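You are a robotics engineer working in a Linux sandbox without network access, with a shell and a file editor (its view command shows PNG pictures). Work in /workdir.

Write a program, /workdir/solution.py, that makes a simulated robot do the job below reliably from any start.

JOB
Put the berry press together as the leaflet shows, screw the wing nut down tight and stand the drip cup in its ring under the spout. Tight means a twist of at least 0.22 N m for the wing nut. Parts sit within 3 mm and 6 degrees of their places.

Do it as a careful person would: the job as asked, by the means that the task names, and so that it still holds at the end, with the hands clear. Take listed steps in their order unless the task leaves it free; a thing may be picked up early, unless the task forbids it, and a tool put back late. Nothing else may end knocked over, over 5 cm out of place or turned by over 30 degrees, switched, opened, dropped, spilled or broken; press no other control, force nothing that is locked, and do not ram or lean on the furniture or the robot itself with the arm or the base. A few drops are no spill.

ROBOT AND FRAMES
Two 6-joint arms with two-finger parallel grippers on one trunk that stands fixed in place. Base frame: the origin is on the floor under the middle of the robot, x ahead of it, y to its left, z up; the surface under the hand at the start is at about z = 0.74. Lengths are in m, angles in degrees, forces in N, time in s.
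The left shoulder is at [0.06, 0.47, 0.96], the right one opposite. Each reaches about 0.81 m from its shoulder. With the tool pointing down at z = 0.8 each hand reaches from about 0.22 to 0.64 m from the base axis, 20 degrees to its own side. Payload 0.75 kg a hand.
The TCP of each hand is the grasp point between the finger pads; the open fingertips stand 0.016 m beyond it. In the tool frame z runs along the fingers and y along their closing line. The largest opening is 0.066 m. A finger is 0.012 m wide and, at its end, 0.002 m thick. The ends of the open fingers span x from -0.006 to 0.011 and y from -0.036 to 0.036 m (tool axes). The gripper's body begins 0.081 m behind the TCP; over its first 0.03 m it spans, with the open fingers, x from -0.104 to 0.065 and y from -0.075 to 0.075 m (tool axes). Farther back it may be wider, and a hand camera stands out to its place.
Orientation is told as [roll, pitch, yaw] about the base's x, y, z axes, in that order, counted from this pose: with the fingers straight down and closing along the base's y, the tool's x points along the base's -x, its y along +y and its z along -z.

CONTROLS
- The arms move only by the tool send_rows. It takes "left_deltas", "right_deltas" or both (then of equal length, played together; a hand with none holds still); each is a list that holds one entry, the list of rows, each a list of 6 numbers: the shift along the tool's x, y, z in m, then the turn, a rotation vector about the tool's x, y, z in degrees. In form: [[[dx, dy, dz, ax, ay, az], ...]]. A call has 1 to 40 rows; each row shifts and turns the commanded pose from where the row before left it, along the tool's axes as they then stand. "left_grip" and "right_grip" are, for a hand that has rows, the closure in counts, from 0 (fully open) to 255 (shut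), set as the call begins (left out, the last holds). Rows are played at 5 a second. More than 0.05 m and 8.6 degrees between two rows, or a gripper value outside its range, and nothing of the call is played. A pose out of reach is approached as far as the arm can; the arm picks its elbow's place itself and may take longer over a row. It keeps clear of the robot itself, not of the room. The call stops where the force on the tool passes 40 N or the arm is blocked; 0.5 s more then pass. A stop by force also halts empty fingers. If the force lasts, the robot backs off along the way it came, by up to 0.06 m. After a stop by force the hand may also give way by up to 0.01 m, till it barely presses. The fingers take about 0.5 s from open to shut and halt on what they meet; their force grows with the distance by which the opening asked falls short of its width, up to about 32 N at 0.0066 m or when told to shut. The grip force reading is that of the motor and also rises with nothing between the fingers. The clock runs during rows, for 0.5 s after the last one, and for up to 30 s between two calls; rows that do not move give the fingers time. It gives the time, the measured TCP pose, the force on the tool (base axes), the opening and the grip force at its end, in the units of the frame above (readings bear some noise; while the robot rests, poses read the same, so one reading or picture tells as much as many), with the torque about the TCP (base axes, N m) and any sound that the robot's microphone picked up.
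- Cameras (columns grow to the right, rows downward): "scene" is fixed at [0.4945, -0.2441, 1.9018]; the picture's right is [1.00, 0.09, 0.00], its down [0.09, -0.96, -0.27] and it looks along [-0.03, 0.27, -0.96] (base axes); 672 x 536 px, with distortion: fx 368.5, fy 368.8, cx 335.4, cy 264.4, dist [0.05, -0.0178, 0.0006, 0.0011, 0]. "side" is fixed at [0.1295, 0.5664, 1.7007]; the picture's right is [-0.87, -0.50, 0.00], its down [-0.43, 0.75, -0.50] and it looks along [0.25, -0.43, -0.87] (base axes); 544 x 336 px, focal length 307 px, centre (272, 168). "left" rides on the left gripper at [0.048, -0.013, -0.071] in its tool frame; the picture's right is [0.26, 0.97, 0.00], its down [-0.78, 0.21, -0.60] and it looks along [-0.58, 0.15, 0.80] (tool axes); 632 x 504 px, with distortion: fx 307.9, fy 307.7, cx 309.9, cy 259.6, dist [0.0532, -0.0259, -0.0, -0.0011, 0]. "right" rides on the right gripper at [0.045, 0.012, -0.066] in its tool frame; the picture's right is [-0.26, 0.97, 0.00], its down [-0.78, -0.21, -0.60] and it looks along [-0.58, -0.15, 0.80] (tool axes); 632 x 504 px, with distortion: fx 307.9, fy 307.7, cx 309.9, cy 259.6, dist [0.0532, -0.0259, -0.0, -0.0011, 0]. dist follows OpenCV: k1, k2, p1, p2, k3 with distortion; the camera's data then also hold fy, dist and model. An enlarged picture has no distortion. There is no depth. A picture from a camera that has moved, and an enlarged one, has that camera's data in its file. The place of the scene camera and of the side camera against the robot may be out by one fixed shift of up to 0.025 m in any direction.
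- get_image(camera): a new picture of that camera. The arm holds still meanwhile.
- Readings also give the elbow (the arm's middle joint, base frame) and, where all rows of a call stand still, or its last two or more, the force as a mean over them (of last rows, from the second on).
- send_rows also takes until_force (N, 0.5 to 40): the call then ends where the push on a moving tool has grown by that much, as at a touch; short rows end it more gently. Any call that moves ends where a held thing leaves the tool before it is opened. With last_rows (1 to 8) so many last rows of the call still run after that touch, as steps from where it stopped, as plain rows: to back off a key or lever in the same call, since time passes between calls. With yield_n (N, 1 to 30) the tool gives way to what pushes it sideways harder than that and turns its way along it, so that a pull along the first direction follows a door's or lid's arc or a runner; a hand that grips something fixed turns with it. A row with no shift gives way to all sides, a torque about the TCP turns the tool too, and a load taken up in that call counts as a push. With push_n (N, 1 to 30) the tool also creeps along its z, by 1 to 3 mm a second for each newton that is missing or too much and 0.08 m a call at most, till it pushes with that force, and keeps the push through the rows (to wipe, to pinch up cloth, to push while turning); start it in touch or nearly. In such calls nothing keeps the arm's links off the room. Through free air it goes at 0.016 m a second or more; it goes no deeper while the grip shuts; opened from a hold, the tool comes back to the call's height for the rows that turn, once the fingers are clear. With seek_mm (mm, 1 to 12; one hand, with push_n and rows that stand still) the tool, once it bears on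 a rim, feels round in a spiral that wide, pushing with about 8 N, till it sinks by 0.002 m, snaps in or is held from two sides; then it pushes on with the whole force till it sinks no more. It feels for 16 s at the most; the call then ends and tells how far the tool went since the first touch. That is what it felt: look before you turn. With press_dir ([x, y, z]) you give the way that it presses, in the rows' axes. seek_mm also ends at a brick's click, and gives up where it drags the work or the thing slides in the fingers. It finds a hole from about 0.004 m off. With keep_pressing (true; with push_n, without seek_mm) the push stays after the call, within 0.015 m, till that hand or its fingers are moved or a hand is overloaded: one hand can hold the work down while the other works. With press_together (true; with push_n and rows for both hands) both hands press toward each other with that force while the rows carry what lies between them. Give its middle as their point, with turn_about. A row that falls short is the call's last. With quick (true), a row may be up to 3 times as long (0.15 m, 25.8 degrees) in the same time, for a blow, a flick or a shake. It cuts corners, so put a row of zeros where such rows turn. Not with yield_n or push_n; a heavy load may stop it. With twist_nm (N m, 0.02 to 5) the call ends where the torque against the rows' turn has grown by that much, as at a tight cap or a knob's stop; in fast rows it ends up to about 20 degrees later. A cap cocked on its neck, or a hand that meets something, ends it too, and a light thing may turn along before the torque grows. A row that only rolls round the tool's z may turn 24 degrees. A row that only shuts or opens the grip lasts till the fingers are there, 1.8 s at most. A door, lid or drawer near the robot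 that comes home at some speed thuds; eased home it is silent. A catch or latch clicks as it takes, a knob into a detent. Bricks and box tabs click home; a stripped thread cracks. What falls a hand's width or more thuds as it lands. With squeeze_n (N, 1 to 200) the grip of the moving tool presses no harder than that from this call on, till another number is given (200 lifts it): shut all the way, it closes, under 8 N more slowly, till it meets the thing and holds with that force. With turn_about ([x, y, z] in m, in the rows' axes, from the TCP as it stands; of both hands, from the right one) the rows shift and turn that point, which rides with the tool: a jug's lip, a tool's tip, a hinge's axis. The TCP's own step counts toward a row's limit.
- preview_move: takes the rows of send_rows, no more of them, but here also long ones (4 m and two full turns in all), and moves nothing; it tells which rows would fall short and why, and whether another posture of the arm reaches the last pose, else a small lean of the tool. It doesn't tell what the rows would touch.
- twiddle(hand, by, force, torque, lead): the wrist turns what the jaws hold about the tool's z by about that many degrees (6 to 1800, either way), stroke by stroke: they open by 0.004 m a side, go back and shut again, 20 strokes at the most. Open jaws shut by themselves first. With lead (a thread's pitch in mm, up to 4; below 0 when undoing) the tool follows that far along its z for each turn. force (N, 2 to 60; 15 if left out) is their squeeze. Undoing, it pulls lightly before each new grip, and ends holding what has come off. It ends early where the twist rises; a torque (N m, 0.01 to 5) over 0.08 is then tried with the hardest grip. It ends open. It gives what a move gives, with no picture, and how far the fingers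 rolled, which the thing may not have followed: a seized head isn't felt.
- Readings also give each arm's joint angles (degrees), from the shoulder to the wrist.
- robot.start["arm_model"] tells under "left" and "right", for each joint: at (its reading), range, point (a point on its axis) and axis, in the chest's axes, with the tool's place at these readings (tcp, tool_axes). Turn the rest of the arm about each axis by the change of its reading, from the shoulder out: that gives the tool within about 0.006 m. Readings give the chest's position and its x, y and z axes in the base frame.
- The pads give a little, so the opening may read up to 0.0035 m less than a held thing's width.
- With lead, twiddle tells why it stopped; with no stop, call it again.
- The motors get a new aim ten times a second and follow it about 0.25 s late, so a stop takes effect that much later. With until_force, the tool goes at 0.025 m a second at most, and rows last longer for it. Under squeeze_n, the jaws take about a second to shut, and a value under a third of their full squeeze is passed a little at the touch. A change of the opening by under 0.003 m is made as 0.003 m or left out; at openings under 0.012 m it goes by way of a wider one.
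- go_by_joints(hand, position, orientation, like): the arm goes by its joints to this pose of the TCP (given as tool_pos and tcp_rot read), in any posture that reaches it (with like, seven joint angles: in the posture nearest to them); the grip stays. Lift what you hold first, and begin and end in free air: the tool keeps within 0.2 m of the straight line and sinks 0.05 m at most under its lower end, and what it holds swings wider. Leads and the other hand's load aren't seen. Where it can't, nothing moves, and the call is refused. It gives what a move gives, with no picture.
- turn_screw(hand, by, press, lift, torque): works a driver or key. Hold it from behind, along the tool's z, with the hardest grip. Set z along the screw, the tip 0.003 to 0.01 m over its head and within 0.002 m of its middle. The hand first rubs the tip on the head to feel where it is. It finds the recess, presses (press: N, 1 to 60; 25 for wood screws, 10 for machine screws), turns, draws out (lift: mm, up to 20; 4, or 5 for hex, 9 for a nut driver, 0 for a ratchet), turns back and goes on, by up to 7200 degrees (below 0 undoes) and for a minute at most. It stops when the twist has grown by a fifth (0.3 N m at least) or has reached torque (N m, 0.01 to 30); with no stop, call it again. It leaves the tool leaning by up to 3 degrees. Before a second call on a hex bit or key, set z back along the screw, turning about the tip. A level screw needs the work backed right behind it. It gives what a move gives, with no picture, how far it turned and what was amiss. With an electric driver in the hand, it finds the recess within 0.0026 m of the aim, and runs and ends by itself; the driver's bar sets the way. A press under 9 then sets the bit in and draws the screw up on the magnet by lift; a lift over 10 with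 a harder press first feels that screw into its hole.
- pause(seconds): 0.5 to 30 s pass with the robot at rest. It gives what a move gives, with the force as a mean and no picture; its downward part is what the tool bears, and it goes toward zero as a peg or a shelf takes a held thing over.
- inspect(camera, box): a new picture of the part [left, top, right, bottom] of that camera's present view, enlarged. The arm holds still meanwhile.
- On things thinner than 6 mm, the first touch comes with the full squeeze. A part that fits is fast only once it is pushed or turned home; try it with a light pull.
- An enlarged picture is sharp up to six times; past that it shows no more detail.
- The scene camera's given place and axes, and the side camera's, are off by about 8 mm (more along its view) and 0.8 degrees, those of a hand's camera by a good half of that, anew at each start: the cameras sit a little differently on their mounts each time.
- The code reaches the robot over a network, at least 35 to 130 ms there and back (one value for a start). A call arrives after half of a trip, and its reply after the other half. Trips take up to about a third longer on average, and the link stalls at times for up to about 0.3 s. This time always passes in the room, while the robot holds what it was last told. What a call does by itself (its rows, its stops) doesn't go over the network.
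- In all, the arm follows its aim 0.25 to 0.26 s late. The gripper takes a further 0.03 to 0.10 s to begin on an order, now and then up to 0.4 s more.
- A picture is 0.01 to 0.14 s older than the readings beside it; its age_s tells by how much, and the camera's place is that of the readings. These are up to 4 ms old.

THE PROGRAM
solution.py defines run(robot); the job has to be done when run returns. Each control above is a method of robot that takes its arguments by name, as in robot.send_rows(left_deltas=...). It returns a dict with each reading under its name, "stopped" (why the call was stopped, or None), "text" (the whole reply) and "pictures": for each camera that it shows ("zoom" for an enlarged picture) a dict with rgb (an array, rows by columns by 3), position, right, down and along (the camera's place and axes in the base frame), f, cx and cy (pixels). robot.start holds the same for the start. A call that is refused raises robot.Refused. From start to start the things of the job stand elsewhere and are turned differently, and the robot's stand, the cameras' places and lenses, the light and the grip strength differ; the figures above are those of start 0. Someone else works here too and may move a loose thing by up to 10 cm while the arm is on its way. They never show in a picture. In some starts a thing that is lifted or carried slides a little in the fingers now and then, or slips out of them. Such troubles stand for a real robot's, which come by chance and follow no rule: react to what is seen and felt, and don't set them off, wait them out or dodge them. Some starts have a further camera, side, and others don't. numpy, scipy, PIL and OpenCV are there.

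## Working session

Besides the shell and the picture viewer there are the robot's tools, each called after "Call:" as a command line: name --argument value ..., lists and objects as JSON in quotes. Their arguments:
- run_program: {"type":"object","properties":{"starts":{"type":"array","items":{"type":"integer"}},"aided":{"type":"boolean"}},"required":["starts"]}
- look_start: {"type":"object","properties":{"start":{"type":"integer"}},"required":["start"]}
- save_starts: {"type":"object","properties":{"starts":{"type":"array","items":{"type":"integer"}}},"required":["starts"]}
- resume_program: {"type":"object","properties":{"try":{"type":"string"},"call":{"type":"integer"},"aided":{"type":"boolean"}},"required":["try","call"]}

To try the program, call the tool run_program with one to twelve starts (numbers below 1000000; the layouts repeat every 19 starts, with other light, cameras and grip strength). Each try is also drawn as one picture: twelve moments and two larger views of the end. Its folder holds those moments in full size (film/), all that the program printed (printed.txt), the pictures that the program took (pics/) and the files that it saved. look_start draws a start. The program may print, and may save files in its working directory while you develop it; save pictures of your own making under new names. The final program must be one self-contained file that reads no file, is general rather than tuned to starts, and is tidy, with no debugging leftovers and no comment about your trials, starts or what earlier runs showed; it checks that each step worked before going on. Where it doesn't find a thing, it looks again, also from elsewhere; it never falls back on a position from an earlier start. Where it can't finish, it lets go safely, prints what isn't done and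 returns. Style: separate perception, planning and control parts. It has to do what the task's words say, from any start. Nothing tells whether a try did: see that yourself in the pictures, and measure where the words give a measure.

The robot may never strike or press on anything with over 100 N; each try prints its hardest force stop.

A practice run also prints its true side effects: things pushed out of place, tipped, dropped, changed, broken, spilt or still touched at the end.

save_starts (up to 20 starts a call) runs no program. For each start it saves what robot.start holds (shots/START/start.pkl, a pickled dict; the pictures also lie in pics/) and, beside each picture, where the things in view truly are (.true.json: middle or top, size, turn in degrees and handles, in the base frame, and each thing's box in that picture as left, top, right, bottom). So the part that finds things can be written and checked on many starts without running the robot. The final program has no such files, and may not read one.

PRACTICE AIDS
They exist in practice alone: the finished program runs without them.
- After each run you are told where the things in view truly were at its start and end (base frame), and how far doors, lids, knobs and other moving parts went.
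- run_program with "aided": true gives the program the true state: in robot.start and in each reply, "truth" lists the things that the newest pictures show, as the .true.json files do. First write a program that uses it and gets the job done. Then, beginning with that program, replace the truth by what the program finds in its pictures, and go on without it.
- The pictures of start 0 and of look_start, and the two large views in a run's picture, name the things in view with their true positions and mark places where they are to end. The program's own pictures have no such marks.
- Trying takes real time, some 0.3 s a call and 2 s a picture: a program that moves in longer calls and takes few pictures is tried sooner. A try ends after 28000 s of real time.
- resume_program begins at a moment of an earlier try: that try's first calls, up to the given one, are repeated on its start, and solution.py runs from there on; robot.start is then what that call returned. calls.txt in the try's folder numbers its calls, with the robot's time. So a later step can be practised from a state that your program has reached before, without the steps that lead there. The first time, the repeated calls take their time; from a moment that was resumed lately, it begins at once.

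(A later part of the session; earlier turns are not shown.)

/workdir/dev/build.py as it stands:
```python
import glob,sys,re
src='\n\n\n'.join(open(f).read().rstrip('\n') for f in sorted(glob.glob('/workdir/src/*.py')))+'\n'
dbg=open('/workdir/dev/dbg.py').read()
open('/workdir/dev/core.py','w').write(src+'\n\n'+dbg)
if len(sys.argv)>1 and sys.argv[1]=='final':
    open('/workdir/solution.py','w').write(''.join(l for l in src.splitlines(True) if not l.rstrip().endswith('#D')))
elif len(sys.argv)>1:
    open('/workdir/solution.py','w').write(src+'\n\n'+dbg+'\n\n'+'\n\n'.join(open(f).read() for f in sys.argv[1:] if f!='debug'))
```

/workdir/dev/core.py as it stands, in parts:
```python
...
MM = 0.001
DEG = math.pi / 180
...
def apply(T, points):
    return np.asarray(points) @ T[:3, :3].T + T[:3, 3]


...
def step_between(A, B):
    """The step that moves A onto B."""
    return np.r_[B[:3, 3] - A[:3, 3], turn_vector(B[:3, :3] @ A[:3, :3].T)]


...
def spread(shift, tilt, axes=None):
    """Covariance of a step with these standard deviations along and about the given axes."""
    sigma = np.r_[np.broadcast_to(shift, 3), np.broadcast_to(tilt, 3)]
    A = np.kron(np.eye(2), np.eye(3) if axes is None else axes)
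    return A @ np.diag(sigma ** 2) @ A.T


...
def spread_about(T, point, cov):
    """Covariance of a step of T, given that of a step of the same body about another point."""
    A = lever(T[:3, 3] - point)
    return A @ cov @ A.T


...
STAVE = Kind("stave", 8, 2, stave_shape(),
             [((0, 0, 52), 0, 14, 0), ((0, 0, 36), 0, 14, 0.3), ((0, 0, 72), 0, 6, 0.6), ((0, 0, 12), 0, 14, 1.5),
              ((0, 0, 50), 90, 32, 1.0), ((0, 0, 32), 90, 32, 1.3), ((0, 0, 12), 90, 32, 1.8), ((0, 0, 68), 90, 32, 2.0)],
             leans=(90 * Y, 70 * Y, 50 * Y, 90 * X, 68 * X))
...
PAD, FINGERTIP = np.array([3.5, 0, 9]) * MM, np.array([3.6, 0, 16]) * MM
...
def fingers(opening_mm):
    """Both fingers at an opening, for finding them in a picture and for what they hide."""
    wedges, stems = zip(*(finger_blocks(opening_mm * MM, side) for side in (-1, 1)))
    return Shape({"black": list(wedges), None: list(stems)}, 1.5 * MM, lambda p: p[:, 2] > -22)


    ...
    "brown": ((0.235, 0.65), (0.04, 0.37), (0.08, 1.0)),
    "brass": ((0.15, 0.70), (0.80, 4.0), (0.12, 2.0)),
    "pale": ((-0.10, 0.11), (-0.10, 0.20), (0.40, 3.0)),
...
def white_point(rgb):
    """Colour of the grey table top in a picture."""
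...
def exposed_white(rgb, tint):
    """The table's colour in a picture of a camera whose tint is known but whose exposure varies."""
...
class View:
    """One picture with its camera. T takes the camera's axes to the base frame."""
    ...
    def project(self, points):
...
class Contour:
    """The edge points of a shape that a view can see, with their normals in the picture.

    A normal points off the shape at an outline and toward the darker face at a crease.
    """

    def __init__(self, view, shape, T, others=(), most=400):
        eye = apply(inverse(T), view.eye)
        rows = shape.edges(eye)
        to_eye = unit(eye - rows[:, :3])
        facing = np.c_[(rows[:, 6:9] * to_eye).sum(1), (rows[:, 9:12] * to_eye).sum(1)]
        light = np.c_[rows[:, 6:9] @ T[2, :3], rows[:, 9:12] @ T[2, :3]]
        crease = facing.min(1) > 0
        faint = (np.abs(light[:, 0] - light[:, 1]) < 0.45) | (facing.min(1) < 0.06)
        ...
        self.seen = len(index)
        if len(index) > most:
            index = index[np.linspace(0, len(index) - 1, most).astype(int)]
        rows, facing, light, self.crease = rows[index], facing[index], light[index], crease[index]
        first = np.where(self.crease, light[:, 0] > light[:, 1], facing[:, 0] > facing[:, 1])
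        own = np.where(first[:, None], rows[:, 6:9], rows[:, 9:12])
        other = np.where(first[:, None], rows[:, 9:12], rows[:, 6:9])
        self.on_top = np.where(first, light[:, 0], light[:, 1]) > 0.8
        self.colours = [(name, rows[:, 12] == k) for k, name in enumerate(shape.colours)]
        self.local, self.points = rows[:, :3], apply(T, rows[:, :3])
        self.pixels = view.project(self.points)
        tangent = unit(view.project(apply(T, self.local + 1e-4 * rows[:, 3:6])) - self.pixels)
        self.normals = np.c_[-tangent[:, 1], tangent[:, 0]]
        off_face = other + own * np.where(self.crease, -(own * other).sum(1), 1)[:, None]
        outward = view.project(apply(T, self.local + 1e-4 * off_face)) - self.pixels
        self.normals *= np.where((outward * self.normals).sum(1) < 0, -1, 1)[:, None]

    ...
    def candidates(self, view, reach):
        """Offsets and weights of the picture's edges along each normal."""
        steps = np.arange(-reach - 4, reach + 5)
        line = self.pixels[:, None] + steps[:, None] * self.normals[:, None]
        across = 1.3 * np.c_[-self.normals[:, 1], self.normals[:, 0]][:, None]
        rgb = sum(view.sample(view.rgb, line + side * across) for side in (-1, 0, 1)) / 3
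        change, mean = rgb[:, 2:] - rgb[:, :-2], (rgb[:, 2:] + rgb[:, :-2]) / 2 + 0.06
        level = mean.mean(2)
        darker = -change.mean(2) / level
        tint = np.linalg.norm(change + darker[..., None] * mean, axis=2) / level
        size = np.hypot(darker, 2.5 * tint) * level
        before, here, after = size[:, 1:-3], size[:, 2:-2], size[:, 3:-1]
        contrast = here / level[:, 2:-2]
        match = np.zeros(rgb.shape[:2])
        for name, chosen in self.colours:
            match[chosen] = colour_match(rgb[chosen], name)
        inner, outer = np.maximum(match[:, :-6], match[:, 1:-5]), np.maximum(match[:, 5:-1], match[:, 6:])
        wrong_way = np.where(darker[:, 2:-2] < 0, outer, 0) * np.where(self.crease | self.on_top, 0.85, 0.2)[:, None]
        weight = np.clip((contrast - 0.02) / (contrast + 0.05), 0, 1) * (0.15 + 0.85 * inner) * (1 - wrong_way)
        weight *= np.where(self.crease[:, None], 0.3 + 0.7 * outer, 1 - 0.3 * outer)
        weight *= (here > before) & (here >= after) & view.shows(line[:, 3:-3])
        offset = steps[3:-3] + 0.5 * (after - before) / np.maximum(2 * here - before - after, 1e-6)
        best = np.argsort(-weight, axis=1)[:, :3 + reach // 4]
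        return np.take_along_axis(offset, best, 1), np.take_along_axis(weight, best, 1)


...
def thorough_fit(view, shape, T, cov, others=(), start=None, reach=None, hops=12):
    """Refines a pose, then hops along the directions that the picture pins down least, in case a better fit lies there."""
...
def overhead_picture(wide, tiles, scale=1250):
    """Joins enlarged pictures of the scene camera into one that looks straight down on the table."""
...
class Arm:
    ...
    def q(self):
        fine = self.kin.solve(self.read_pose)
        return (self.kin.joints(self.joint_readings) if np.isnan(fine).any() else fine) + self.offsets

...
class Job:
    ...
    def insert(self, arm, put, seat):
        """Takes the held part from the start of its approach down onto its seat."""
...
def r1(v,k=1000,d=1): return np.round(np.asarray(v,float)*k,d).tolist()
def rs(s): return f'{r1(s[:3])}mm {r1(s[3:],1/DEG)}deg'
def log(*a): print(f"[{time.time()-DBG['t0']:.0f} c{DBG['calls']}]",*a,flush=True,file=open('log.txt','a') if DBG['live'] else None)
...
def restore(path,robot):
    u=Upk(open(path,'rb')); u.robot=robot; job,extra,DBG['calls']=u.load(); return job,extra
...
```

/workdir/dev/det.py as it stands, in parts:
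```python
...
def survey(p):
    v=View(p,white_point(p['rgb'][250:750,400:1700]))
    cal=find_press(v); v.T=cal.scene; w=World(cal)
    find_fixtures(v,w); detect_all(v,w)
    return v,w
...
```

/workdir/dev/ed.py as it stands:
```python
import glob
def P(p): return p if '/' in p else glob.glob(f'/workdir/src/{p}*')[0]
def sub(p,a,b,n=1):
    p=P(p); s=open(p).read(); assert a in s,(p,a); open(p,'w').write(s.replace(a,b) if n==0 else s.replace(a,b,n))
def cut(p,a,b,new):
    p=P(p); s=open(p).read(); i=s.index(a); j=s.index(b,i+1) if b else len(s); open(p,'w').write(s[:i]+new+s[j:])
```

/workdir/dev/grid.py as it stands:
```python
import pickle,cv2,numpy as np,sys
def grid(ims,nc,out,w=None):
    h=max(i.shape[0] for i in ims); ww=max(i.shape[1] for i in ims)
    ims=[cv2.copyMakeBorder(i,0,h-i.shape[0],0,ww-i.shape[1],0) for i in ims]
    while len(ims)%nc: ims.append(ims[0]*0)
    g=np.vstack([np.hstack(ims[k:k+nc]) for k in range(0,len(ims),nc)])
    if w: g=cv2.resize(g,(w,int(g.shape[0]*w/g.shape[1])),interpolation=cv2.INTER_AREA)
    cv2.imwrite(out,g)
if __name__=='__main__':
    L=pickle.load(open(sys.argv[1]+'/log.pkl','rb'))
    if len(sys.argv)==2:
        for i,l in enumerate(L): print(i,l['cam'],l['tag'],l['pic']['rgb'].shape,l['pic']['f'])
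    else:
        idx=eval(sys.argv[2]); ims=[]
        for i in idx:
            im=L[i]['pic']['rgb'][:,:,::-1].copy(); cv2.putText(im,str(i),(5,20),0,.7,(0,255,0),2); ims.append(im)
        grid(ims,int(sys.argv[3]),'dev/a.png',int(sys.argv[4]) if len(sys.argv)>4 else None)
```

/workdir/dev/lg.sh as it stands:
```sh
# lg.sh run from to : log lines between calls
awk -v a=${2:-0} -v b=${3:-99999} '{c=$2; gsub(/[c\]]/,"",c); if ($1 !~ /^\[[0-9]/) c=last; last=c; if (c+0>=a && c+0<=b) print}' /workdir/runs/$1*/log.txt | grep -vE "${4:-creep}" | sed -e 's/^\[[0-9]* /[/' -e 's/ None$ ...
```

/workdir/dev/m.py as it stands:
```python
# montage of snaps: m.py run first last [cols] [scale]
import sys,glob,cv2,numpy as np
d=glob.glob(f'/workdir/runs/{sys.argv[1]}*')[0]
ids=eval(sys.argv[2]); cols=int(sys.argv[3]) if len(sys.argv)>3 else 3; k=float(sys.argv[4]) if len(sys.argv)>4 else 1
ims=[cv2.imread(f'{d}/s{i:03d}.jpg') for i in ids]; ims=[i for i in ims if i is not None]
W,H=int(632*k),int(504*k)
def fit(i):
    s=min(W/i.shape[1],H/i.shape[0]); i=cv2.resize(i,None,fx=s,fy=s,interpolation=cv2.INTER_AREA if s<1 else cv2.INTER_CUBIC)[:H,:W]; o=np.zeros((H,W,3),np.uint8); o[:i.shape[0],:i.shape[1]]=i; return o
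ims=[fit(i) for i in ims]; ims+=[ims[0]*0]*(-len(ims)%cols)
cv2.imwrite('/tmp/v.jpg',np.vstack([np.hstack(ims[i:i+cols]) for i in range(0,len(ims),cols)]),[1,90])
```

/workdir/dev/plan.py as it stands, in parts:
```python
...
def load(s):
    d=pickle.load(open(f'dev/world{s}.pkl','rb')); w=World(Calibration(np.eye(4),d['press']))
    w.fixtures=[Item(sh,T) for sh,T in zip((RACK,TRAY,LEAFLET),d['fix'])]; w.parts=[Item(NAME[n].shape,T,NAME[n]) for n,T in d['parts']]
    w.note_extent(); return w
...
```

View /tmp/v.jpg

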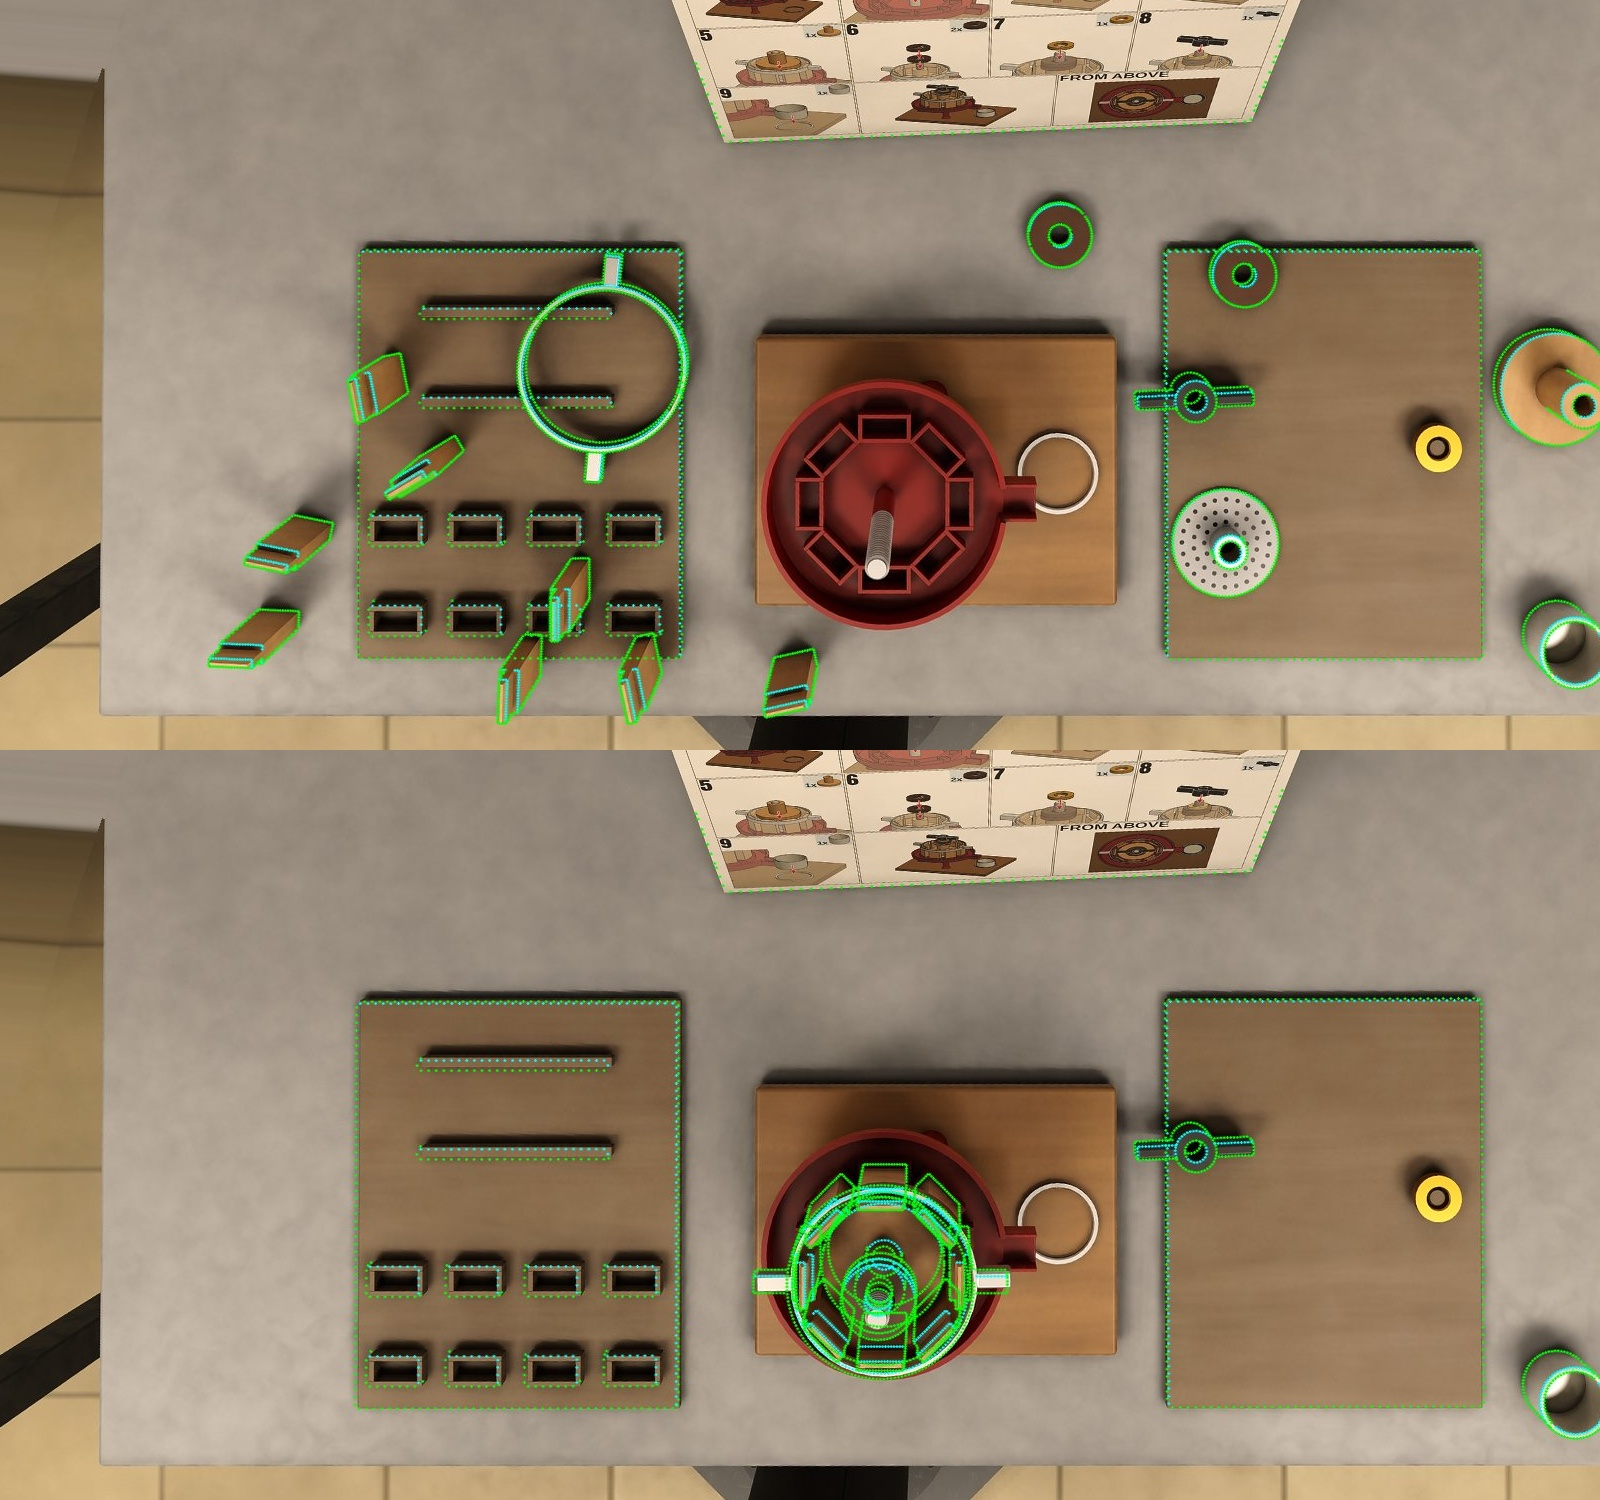

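```bash
cd /workdir && export OMP_NUM_THREADS=1 && cat runs/027_start28/pics/006_zoom.json | head -c 500; echo; cat > dev/remos.py <<'E'
# rebuilds the overhead pictures of a run from its saved pictures
import sys,glob,json; sys.path.insert(0,'dev')
from det import *
def pic(f):
    d=json.load(open(f[:-3]+'json')); d['rgb']=cv2.imread(f)[:,:,::-1].copy()
    for k in ('position','right','down','along'): d[k]=np.array(d[k])
    return d
def mosaics(run):
    fs=sorted(glob.glob(glob.glob(f'runs/{run}*')[0]+'/pics/*.png'),key=lambda f:int(os.path.basename(f).split('_')[0]))
    for i,f in enumerate(fs):
        if f.endswith('scene.png') and not os.path.basename(f).startswith('000_'):
            t=list(itertools.takewhile(lambda g:g.endswith('zoom.png'),fs[i+1:]))
            yield f,(lambda f=f,t=t:overhead_picture(pic(f),[pic(g) for g in t]))
E
cat > dev/t.py <<'E'
from remos import *
f,m=next(mosaics('027_start28')); p=m()
v=View(p,white_point(p['rgb'][250:750,400:1700]))
print(white_point(p['rgb'][250:750,400:1700]))
for u,w in ((1738,582),(1722,598),(1754,598),(1738,614)):
    rgb=v.rgb[w,u]; lg=np.log(rgb+.03); lv=rgb.mean(); g=.7+.55*lv
    print(p['rgb'][w,u],rgb,g*(lg[0]-lg[1]),g*(lg[1]-lg[2]),lv)
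v,w=survey(p); print([(q.kind.name,round(q.merit,2)) for q in w.parts])
E
python3 dev/t.py
```

```text
{"position": [0.8008, -0.1451, 1.8325], "right": [0.0885, 0.9961, 0.0], "down": [0.9268, -0.0824, -0.3664], "along": [-0.365, 0.0324, -0.9304], "f": 1863.8, "cx": 1171.7, "cy": 450.9, "age_s": 0.063}
[152.29307124 140.65957274 127.04735602]
[255 210  54] [1.6744031  1.4958892  0.43211553] 0.15051606 1.6250713 1.2008027
[255 221  67] [1.6744031 1.5657207 0.5192059] 0.09153431 1.4817421 1.2531099
[255 221  67] [1.6744031  1.5660444  0.51873505] 0.09125072 1.4831867 1.2530608
[255 230  80] [1.6743976 1.6371006 0.6353035] 0.031497825 1.3076979 1.3156005
[('press plate', np.float64(0.91)), ('sieve disc', np.float64(0.85)), ('drip cup', np.float64(0.88)), ('spacer block', np.float64(0.93)), ('spacer block', np.float64(0.91)), ('wing nut', np.float64(0.74)), ('hoop', np.float64(0.85)), ('stave', np.float64(0.9)), ('stave', np.float64(0.87)), ('stave', np.float64(0.86)), ('stave', np.float64(0.85)), ('stave', np.float64(0.85)), ('stave', np.float64(0.84)), ('stave', np.float64(0.82)), ('stave', np.float64(0.76))]
```

```bash
cd /workdir && for s in 19 21 22; do echo == $s; grep -nE "TROUBLE|STOP|DOUBT|Error" runs/027_start$s/log.txt | cut -c1-260 | uniq -f2 | head -14; done; grep -B3 "did not get" runs/027_start*/log.txt | cut -c1-220
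```

```text
== 19
236:[418 c290] TROUBLE the left arm cannot reach
360:[677 c453] TROUBLE the spacer block is not where it was
363:[702 c473] TROUBLE the right arm did not get there
399:[798 c548] TROUBLE no spacer block can be brought to its place
== 21
53:[132 c65] TROUBLE the sieve disc does not go all the way down
101:ValueError: max() iterable argument is empty
== 22
199:[349 c240] TROUBLE the stave is not where it was
267:[513 c340] TROUBLE the fingers did not close on the stave
288:[620 c383] TROUBLE the stave is not where it was
289:[621 c384] STOP time_s: 786.3
runs/027_start19/log.txt-[677 c453] TROUBLE the spacer block is not where it was
runs/027_start19/log.txt-[692 c472] follow 0.75 [0.1, 0.0, -0.0]mm [0.0, 0.0, -0.1]deg
runs/027_start19/log.txt-[698 c472] ===== lower spacer block at[60,-9]:r 0.3 w50z10 t31 o66 > lower:r 0.3 w50z10 t30 o65
runs/027_start19/log.txt:[702 c473] TROUBLE the right arm did not get there
runs/027_start19/log.txt-[706 c476] anchor [5.9, 2.0, 4.1]mm [-1.0, 1.3, 0.4]deg [-0.1, -0.3, -4.7]mm [0.4, 0.5, 0.0]deg
runs/027_start19/log.txt-[718 c493] follow 0.74 [0.1, 0.0, -0.0]mm [0.0, 0.0, -0.1]deg
runs/027_start19/log.txt-[723 c493] ===== lower spacer block at[60,-9]:r 0.3 w50z10 t31 o66 > lower:r 0.3 w50z10 t30 o65
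runs/027_start19/log.txt:[728 c494] TROUBLE the right arm did not get there
```

```bash
cd /workdir && sed -n '468,478p' runs/027_start19/calls.txt | cut -c1-300; python3 - <<'E'
import sys; sys.path.insert(0,'dev')
from core import *
import glob
f=sorted(glob.glob('runs/027_start19/ck*'))[-1]; print(f)
job,extra=restore(f,None)
for a in job.arms.values(): print(a.name,r1(a.offsets,1/DEG),r1(a.sag,1/DEG),r1(a.kin.low,1/DEG),r1(a.kin.high,1/DEG), a.kin.bend/DEG)
E
sed -n '355,375p' runs/027_start19/log.txt | cut -c1-200
```

```text
468 972.6 s inspect
469 972.7 s inspect
470 972.9 s inspect
471 972.9 s inspect
472 973.0 s inspect
473 986.8 s send_rows
474 988.8 s send_rows
475 995.8 s send_rows
476 996.7 s go_by_joints
477 996.8 s get_image
478 996.9 s inspect
runs/027_start19/ck0533_lower_spacer_block.pkl
left [0.8, -0.4, 0.3, -1.2, -0.5, 3.7] [-1.6, -0.3, -0.1, 1.2, -0.5, -0.6] [-175.0, -104.0, 19.2, -175.0, 8.0, -175.0] [175.0, 70.0, 178.0, 175.0, 126.0, 175.0] 11.225581813399591
right [0.2, 0.5, -0.8, -0.4, -0.4, -1.0] [0.2, -1.9, 0.6, -0.3, -0.9, 0.1] [-175.0, -104.0, 19.2, -175.0, 8.0, -175.0] [175.0, 70.0, 178.0, 175.0, 126.0, 175.0] 11.24413668431515
[673 c450]   creep [1.4, 0.2, 0.1]mm [-0.1, 0.1, 0.0]deg
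[674 c450] see spacer block 0.87 0.99 [1.6, -1.8, -1.1]mm [-0.4, -0.8, 0.0]deg
[674 c450] chain at[64,-21]:r 0.2 w50z10 t22 o66 > lower:r 0.3 w50z10 t35 o65
[676 c453]   creep [1.2, -0.1, 0.0]mm [-0.1, 0.1, -0.0]deg
[677 c453] see spacer block 0.02 0.99 [0.3, -0.1, 0.1]mm [0.1, -0.0, -0.1]deg
[677 c453] TROUBLE the spacer block is not where it was
[692 c472] follow 0.75 [0.1, 0.0, -0.0]mm [0.0, 0.0, -0.1]deg
[698 c472] ===== lower spacer block at[60,-9]:r 0.3 w50z10 t31 o66 > lower:r 0.3 w50z10 t30 o65
[702 c473] TROUBLE the right arm did not get there
[706 c476] anchor [5.9, 2.0, 4.1]mm [-1.0, 1.3, 0.4]deg [-0.1, -0.3, -4.7]mm [0.4, 0.5, 0.0]deg
[718 c493] follow 0.74 [0.1, 0.0, -0.0]mm [0.0, 0.0, -0.1]deg
[723 c493] ===== lower spacer block at[60,-9]:r 0.3 w50z10 t31 o66 > lower:r 0.3 w50z10 t30 o65
[728 c494] TROUBLE the right arm did not get there
[731 c497] anchor [2.6, 1.8, 4.9]mm [-0.9, 1.0, 0.5]deg [0.1, -0.5, -4.4]mm [0.5, 0.6, 0.1]deg
[742 c514] follow 0.74 [0.1, 0.0, -0.0]mm [0.0, 0.0, -0.1]deg
[747 c514] ===== lower spacer block at[60,-9]:r 0.3 w50z10 t31 o66 > lower:r 0.3 w50z10 t30 o65
[752 c516]   creep [1.1, 0.4, 0.1]mm [-0.1, 0.1, 0.1]deg
[752 c516] see spacer block 0.82 1.0 [1.2, -1.3, -0.4]mm [-2.0, -0.5, -0.0]deg
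[752 c516] chain at[60,-9]:r 0.3 w50z10 t30 o66 > lower:r 0.3 w50z10 t30 o65
[755 c519]   creep [1.2, 0.4, 0.2]mm [-0.1, 0.0, 0.0]deg
[755 c519] see spacer block 0.82 1.0 [-0.7, -0.4, 0.5]mm [-0.4, 0.2, 0.0]deg
```

```bash
cd /workdir && export OMP_NUM_THREADS=1 && python3 - <<'E'
import sys; sys.path.insert(0,'dev')
from ed import *
sub('30','"brass": ((0.15, 0.70)','"brass": ((-0.20, 0.70)')
E
python3 dev/build.py; bash dev/lg.sh 027_start22 225 390 'creep|   lower|press |held|try' | cut -c1-230 | head -40; python3 - <<'E'
import glob,cv2
big=[f for f in sorted(glob.glob('/workdir/runs/027_start22/s*.jpg')) if cv2.imread(f).shape[1]>1000]
print(big)
cv2.imwrite('/tmp/v.jpg',cv2.vconcat([cv2.imread(b)[250:880,300:1800] for b in (big[0],big[-1])]))
E
```

```text
[c229] in 0 [-0.4, -0.2, 3.3]mm [-0.1, -0.0, -0.1]deg
[c231] down [-1.5, -0.1, 0.9]mm [0.1, 0.2, -0.0]deg
[c235] seated 0.83 0.84 0.83 [0.1, 0.1, 1.5]mm [0.2, -0.0, 0.0]deg
[c235] ===== stave 3 at[28,57]:l 0.1 w14z52 t15 o36 > S3:l 0.1 w14z52 t15 o29
[c237] see stave 0.46 0.98 [-1.2, -0.7, -4.4]mm [0.3, 0.4, 0.2]deg
[c237] chain at[27,56]:l 0.1 w14z52 t15 o36 > S3:l 0.1 w14z52 t15 o29
[c240] see stave 0.51 0.98 [-0.5, 4.7, -8.5]mm [0.1, -0.7, 0.2]deg
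[c240] TROUBLE the stave is not where it was
[c259] follow 0.8 [-0.1, -0.1, -0.0]mm [0.0, 0.0, -0.0]deg
[c259] ===== stave 3 at[28,57]:l 0.1 w14z52 t15 o36 > S3:l 0.1 w14z52 t15 o29
[c261] see stave 0.47 0.98 [-4.7, -7.1, -0.4]mm [-0.2, 0.7, 0.1]deg
[c261] chain at[28,56]:l 0.1 w14z52 t15 o36 > S3:l 0.1 w14z52 t15 o29
[c264] see stave 0.49 0.98 [-1.5, 0.0, 0.6]mm [-0.1, 0.8, 0.1]deg
[c267] at part [-0.3, -0.4, 0.1]
[c269] closed [13.2, 14.0]
[c273] slip [0.1, 0.8, -2.8]mm [0.6, 1.1, 0.4]deg
[c288] in 1 [-0.1, -0.7, 5.2]mm [-0.1, 0.0, -0.4]deg
[c290] down [-0.7, -0.3, 1.6]mm [0.0, 0.0, -0.2]deg
[c294] seated 0.77 0.82 0.8 [0.3, 0.0, 0.9]mm [0.2, 0.1, -0.1]deg
[c294] ===== stave 5 at[41,20]:l 0.5 w32z50 t2 o54 > S5:l 2.5 w32z50 t60 o41
[c296] see stave 0.96 0.87 [-1.0, -2.9, 0.6]mm [-2.3, 0.9, -0.7]deg
[c296] chain at[41,20]:l 0.5 w32z50 t5 o54 > S5:l 2.5 w32z50 t60 o41
[c299] see stave 0.98 0.87 [0.5, 0.4, 0.7]mm [1.2, -0.9, 0.4]deg
[c302] at part [0.2, -0.4, -0.4]
[c304] closed [30.9, 32.0]
[c308] slip [-0.5, 0.1, 1.5]mm [-0.1, 0.4, 0.7]deg
[c322] in 1 [-0.3, -1.0, 3.6]mm [-0.1, -0.2, 0.2]deg
[c324] down [-0.6, -1.6, 0.7]mm [-0.2, 0.0, 0.4]deg
[c328] seated 0.89 0.9 0.72 [0.2, 0.4, 1.0]mm [-0.0, -0.0, -0.0]deg
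[c328] ===== stave 8 at[31,16]:l 3.4 w32z32 t-35 sk-13 o60 > lie[43,39]:l 1.6 w32z32 t-38 o47 > lie[43,39]:l 1.5 w32z50 t-38 o47 > spot[39,34]:l 1.3 w32z50 t53 o47 > spot[39,34]:l 0.1 w14z52
[c330] see stave 0.54 0.7 [-1.9, 3.7, -5.0]mm [-1.1, -10.9, -2.9]deg
[c330] chain at[31,16]:l 3.9 w32z32 t-31 sk-13 o53 > lie[40,37]:l 1.2 w32z32 t-23 o47 > lie[40,37]:l 1.5 w32z50 t-38 o47 > S8:l 3.4 w32z50 t53 o41 up
[c333] see stave 0.51 0.98 [-6.2, -1.5, -1.9]mm [1.4, 0.2, -0.1]deg
[c336] at part [-1.1, -0.8, -2.2]
[c338] closed [0.0, 32.0]
[c340] TROUBLE the fingers did not close on the stave
[c359] follow 0.78 [-0.1, -0.2, -0.0]mm [0.0, 0.0, -0.0]deg
[c359] ===== stave 8 at[40,19]:l 0.7 w32z32 t8 o54 > S8:l 3.4 w32z32 t53 o41 up
[c361] see stave 0.97 0.69 [-0.8, -0.4, -2.9]mm [12.1, 2.6, 3.4]deg
[c361] chain at[40,19]:l 1.4 w32z50 t25 o54 > lie[41,36]:l 0.5 w32z50 t-8 o47 > lie[41,36]:l 2.1 w32z50 t-53 o47 > S8:l 2.3 w32z50 t38 o41
['/workdir/runs/027_start22/s001.jpg', '/workdir/runs/027_start22/s040.jpg', '/workdir/runs/027_start22/s053.jpg']
```

View /tmp/v.jpg

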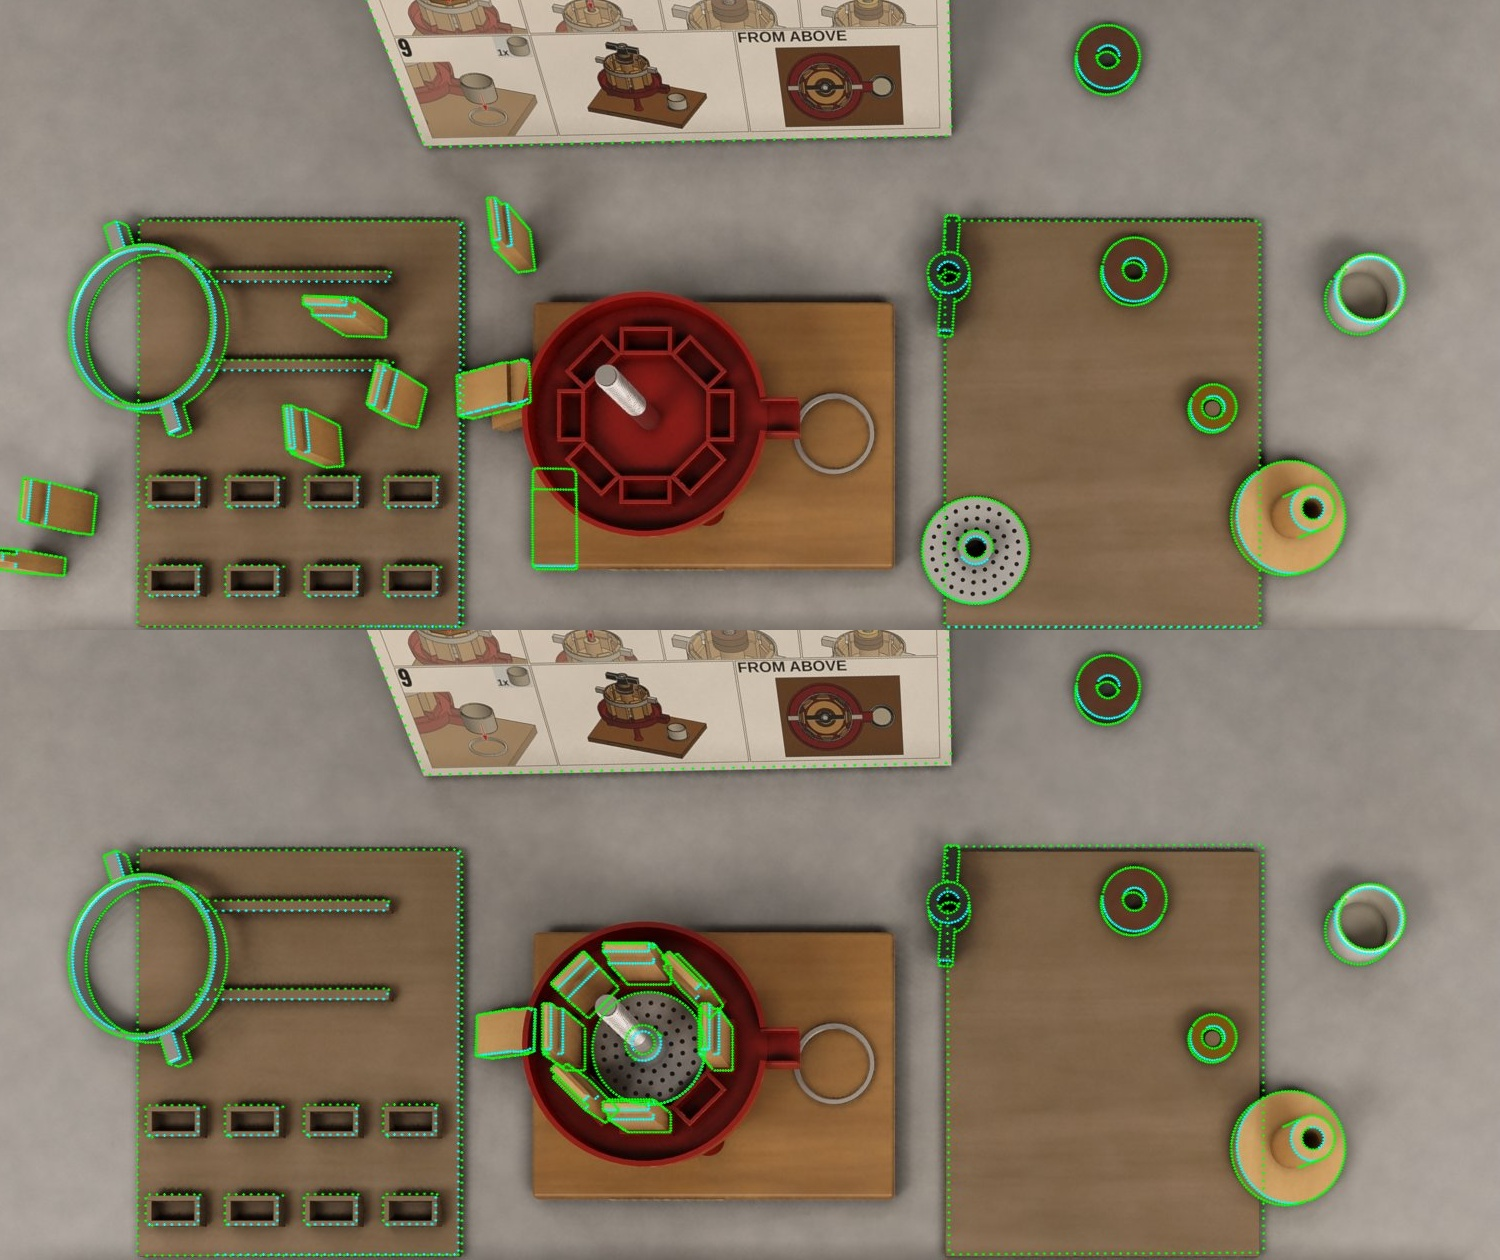

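```bash
cd /workdir && python3 dev/m.py 027_start22 "[38,39,41,42,51,52,54,55]" 4 0.62
```

```text
(no output)
```

View /tmp/v.jpg

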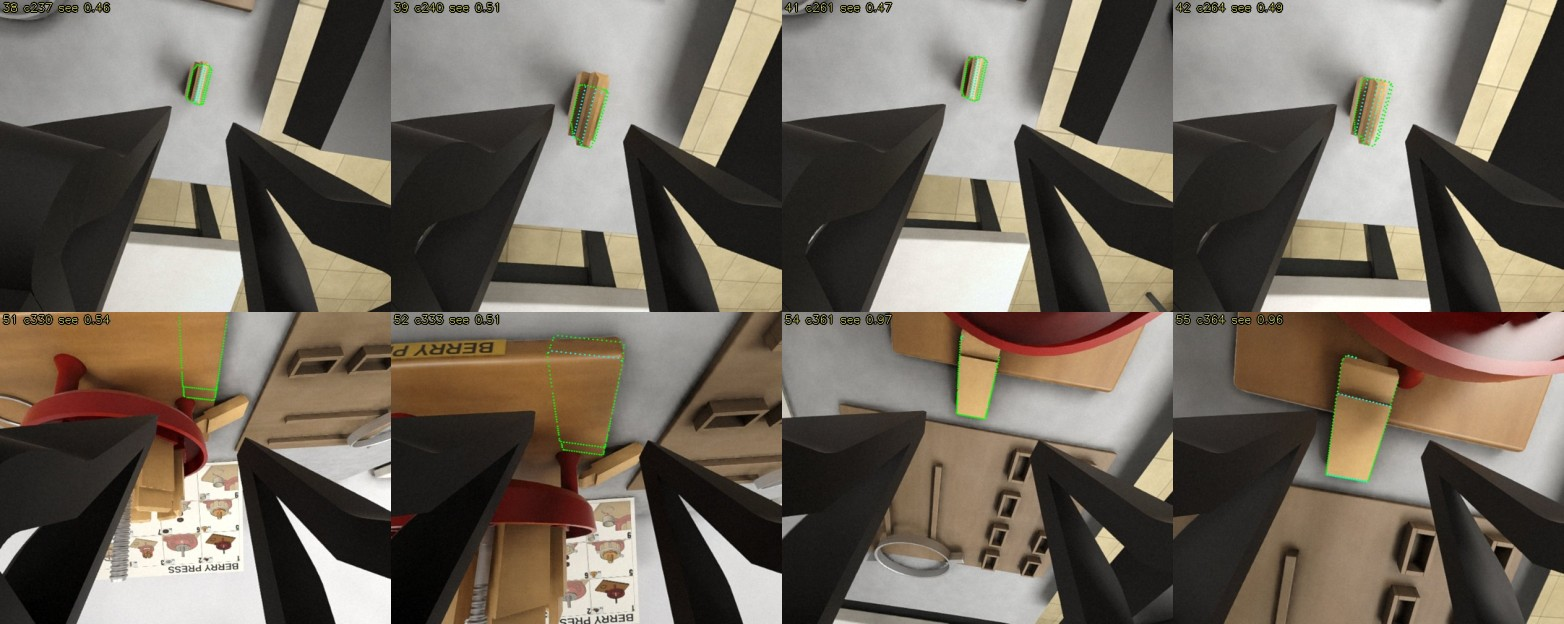

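```bash
cd /workdir && export OMP_NUM_THREADS=1 && cat dev/viz.py | head -30; cat > dev/t.py <<'E'
import sys; sys.path.insert(0,'dev')
from core import *; from viz import *
job,_=restore('runs/027_start22/ck0030_ready.pkl',None) if os.path.exists('runs/027_start22/ck0030_ready.pkl') else restore(sorted(__import__('glob').glob('runs/027_start22/ck*'))[0],None)
ims=[]
for c in (237,240,261,264):
    k=pickle.load(open(f'runs/027_start22/k{c:04d}_part.pkl','rb'))
    v=View(dict(k['pic'],rgb=k['raw']),exposed_white(k['raw'],k['tint']),k['VT'])
    T=k['T']; print(c,r1(T[:3,3]),r1(T[:3,2],1,2))
    best=None
    for s in range(3):
        cov=spread(6*MM,(2+2*s)*DEG)
        f=thorough_fit(v,STAVE.shape,T,cov,[],None,20,30)
        print('  ',round(f.quality,2),round(f.support,2),rs(step_between(T,f.T)))
        if best is None or f.quality>best.quality: best=f
    u=v.project(apply(T,STAVE.shape.middle)).astype(int)
    im=cv2.resize(k['raw'][max(u[1]-90,0):,max(u[0]-70,0):][:180,:140,::-1],None,fx=2.8,fy=2.8,interpolation=cv2.INTER_CUBIC).copy()
    for p in Contour(v,STAVE.shape,best.T).pixels: cv2.circle(im,tuple(((p-[max(u[0]-70,0),max(u[1]-90,0)]+.5)*2.8).astype(int)),1,(0,255,0),-1)
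    ims.append(im)
cv2.imwrite('/tmp/v.jpg',np.hstack(ims))
E
python3 dev/t.py
```

```text
import cv2, numpy as np, pickle
import core as C
from grid import grid
def draw(view,items,others=(),k=2,crop=None,im=None):
    if im is None: im=cv2.resize(view.raw[:,:,::-1],None,fx=k,fy=k,interpolation=cv2.INTER_CUBIC)
    allp=[]
    for shape,T,col in items:
        c=C.Contour(view,shape,T,others,2000)
        for p,cr in zip(c.pixels,c.crease):
            q=(p+0.5)*k-0.5
            cv2.circle(im,(int(q[0]*8),int(q[1]*8)),8,col if not cr else (255,255,0),-1,cv2.LINE_AA,3)
        allp.append(c.pixels)
    if crop:
        p=np.vstack(allp)
        if len(p):
            m=(p.min(0)+p.max(0))/2*k; h=crop//2
            x=int(np.clip(m[0],h,max(h,im.shape[1]-h))); y=int(np.clip(m[1],h,max(h,im.shape[0]-h))); im=im[y-h:y+h,x-h:x+h]
    return im
def label(im,s,y=16):
    im=np.ascontiguousarray(im); cv2.putText(im,s,(4,y),0,.5,(0,0,0),3); cv2.putText(im,s,(4,y),0,.5,(0,255,0),1); return im
237 [275.6, 565.4, 735.1] [0.0, -0.0, 1.0]
   0.79 0.77 [-0.9, -2.4, 2.4]mm [-0.0, 2.5, 0.5]deg
   0.78 0.77 [-0.9, -2.4, 2.4]mm [-0.1, 2.5, 0.6]deg
   0.78 0.77 [-0.9, -2.5, 2.4]mm [-0.1, 2.5, 0.5]deg
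240 [274.4, 564.7, 730.7] [0.01, -0.01, 1.0]
   0.72 0.77 [-1.7, -0.9, 9.1]mm [0.0, 4.5, 0.2]deg
   0.73 0.72 [-0.5, -1.4, -1.5]mm [0.2, 1.3, 0.0]deg
   0.72 0.72 [-0.5, -1.5, -1.5]mm [0.2, 1.3, 0.0]deg
261 [280.0, 570.8, 739.9] [-0.0, -0.0, 1.0]
   0.74 0.74 [-4.7, -7.1, -2.1]mm [0.1, 2.3, 0.0]deg
   0.74 0.74 [-4.7, -7.1, -2.2]mm [0.1, 2.4, 0.0]deg
   0.73 0.74 [-4.7, -7.1, -2.2]mm [0.1, 2.4, 0.0]deg
264 [275.4, 563.6, 739.5] [0.01, -0.0, 1.0]
   0.69 0.76 [-3.5, 0.6, 0.3]mm [0.4, 5.3, -0.0]deg
   0.71 0.73 [-3.7, 0.6, 0.4]mm [0.4, 5.5, -0.1]deg
   0.77 0.76 [-3.9, 0.7, 0.4]mm [0.5, 5.7, -0.0]deg
```

View /tmp/v.jpg

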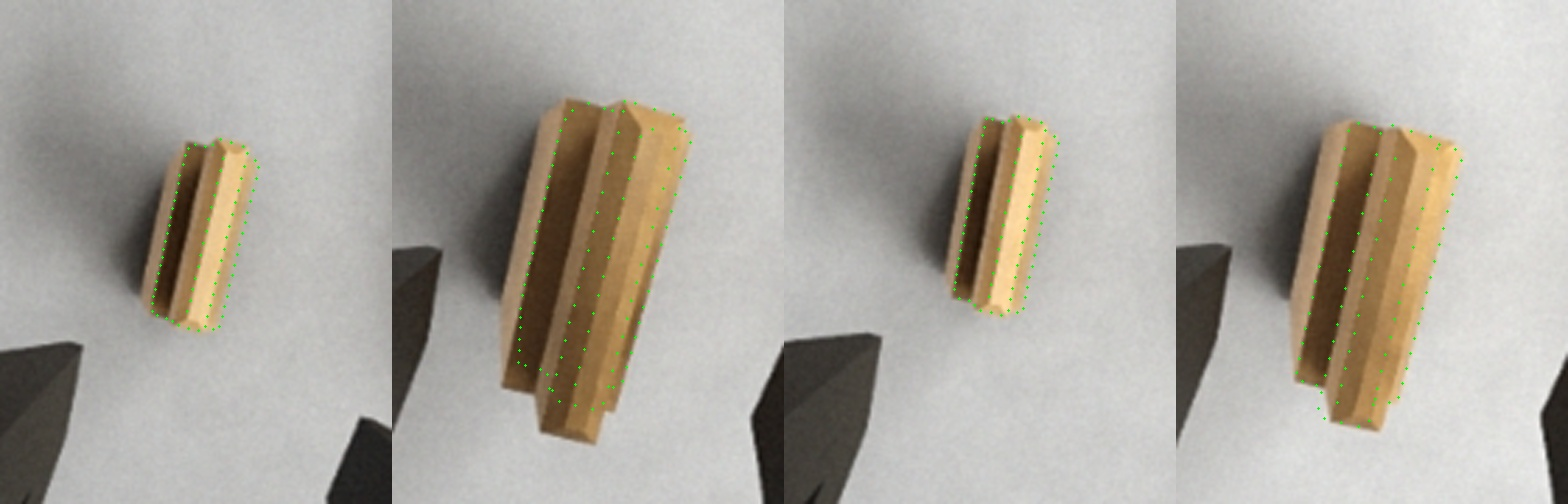

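```bash
cd /workdir && export OMP_NUM_THREADS=1 && cp -r src src_027 && cat > dev/t.py <<'E'
import sys,glob; sys.path.insert(0,'dev')
from core import *
out=[]
for f in sorted(glob.glob('runs/027_start2[28]/k*_part.pkl')):
    k=pickle.load(open(f,'rb'))
    if k['kind']!='stave': continue
    v=View(dict(k['pic'],rgb=k['raw']),exposed_white(k['raw'],k['tint']),k['VT'])
    T=k['T']; oth=[(fingers(round(k['opening']/MM)),k['pose'])]
    fit=thorough_fit(v,STAVE.shape,T,spread(4*MM,1.2*DEG),oth,None,20,9)
    out.append(round(fit.quality,2))
print(out, np.mean(out)); out=[]
for f in sorted(glob.glob('runs/027_start2[28]/k*_look.pkl'))[::2]:
    k=pickle.load(open(f,'rb'))
    if k['kind']!='stave': continue
    v=View(dict(k['pic'],rgb=k['raw']),exposed_white(k['raw'],k['tint']),k['T'])
    T=k['P']; oth=[(fingers(round(k['opening']/MM)),k['pose'])]
    own = spread((1.5*MM, 0.7 * MM, 1.5*MM), (1.5 * DEG, 2*DEG, 1.5 * DEG), k['pose'][:3, :3])
    fit=thorough_fit(v,STAVE.shape,T,spread_about(T, apply(k['pose'], PAD), own),oth)
    out.append((round(fit.quality,2),round(np.linalg.norm(step_between(T,fit.T)[:2])/MM,1)))
print(np.array(out).T.tolist(), np.mean(out,0))
E
python3 dev/t.py | sed 's/np.float64//g'; python3 - <<'E'
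import sys; sys.path.insert(0,'dev')
from ed import *
sub('30','''        self.colours = [(name, rows''','''        self.glancing = facing.max(1) < 0.2
        self.colours = [(name, rows''')
sub('30','''        wrong_way = np.where(darker''','''        inner[self.glancing] = np.maximum(inner[self.glancing], 0.8)
        wrong_way = np.where(darker''')
sub('30','''    A normal points off the shape at an outline and toward the darker face at a crease.
''','''    A normal points off the shape at an outline and toward the darker face at a crease.
    A face that is seen at a glancing angle shines and loses its colour.
''')
E
python3 dev/build.py; python3 dev/t.py | sed 's/np.float64//g'
```

```text
[(0.7), (0.8), (0.98), (0.94), (1.0), (0.74), (0.98), (0.78), (1.0), (0.92), (0.6), (0.73), (0.73), (0.68), (0.98), (0.98), (0.46), (0.47), (0.75), (0.72), (0.16), (0.83), (0.91), (0.83), (0.88), (0.97), (0.81), (0.85), (0.76), (0.96), (0.99), (0.75), (0.77), (0.78), (0.86), (0.77), (0.82), (0.99), (0.96), (0.81), (0.94)] 0.813170731707317
[[0.87, 0.82, 0.78, 0.74, 0.9, 0.73, 0.94, 0.59, 0.82, 0.86, 0.72, 0.76, 0.62, 0.86, 0.7, 0.79, 0.71, 0.74, 0.8, 0.69, 0.65], [0.0, 0.0, 0.0, 0.1, 0.0, 0.0, 0.0, 0.0, 0.1, 0.0, 0.0, 0.0, 0.0, 0.0, 0.0, 0.0, 0.0, 0.0, 0.0, 0.0, 0.2]] [0.76619048 0.01904762]
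[(0.84), (0.88), (0.98), (0.94), (1.0), (0.74), (0.98), (0.77), (0.99), (0.92), (0.76), (0.73), (0.7), (0.76), (0.98), (0.98), (0.47), (0.45), (0.75), (0.72), (0.24), (0.83), (0.91), (0.83), (0.88), (0.98), (0.83), (0.85), (0.77), (0.96), (0.99), (0.76), (0.8), (0.79), (0.88), (0.97), (0.86), (0.99), (0.96), (0.81), (0.94)] 0.8334146341463415
[[0.87, 0.87, 0.8, 0.73, 0.94, 0.76, 0.95, 0.58, 0.84, 0.9, 0.75, 0.8, 0.66, 0.92, 0.7, 0.81, 0.81, 0.81, 0.83, 0.7, 0.71], [0.0, 0.0, 0.1, 0.1, 0.0, 0.2, 0.0, 0.0, 0.2, 0.0, 0.0, 0.0, 0.0, 0.0, 0.0, 0.1, 0.1, 0.1, 0.0, 0.0, 0.0]] [0.79714286 0.04285714]
```

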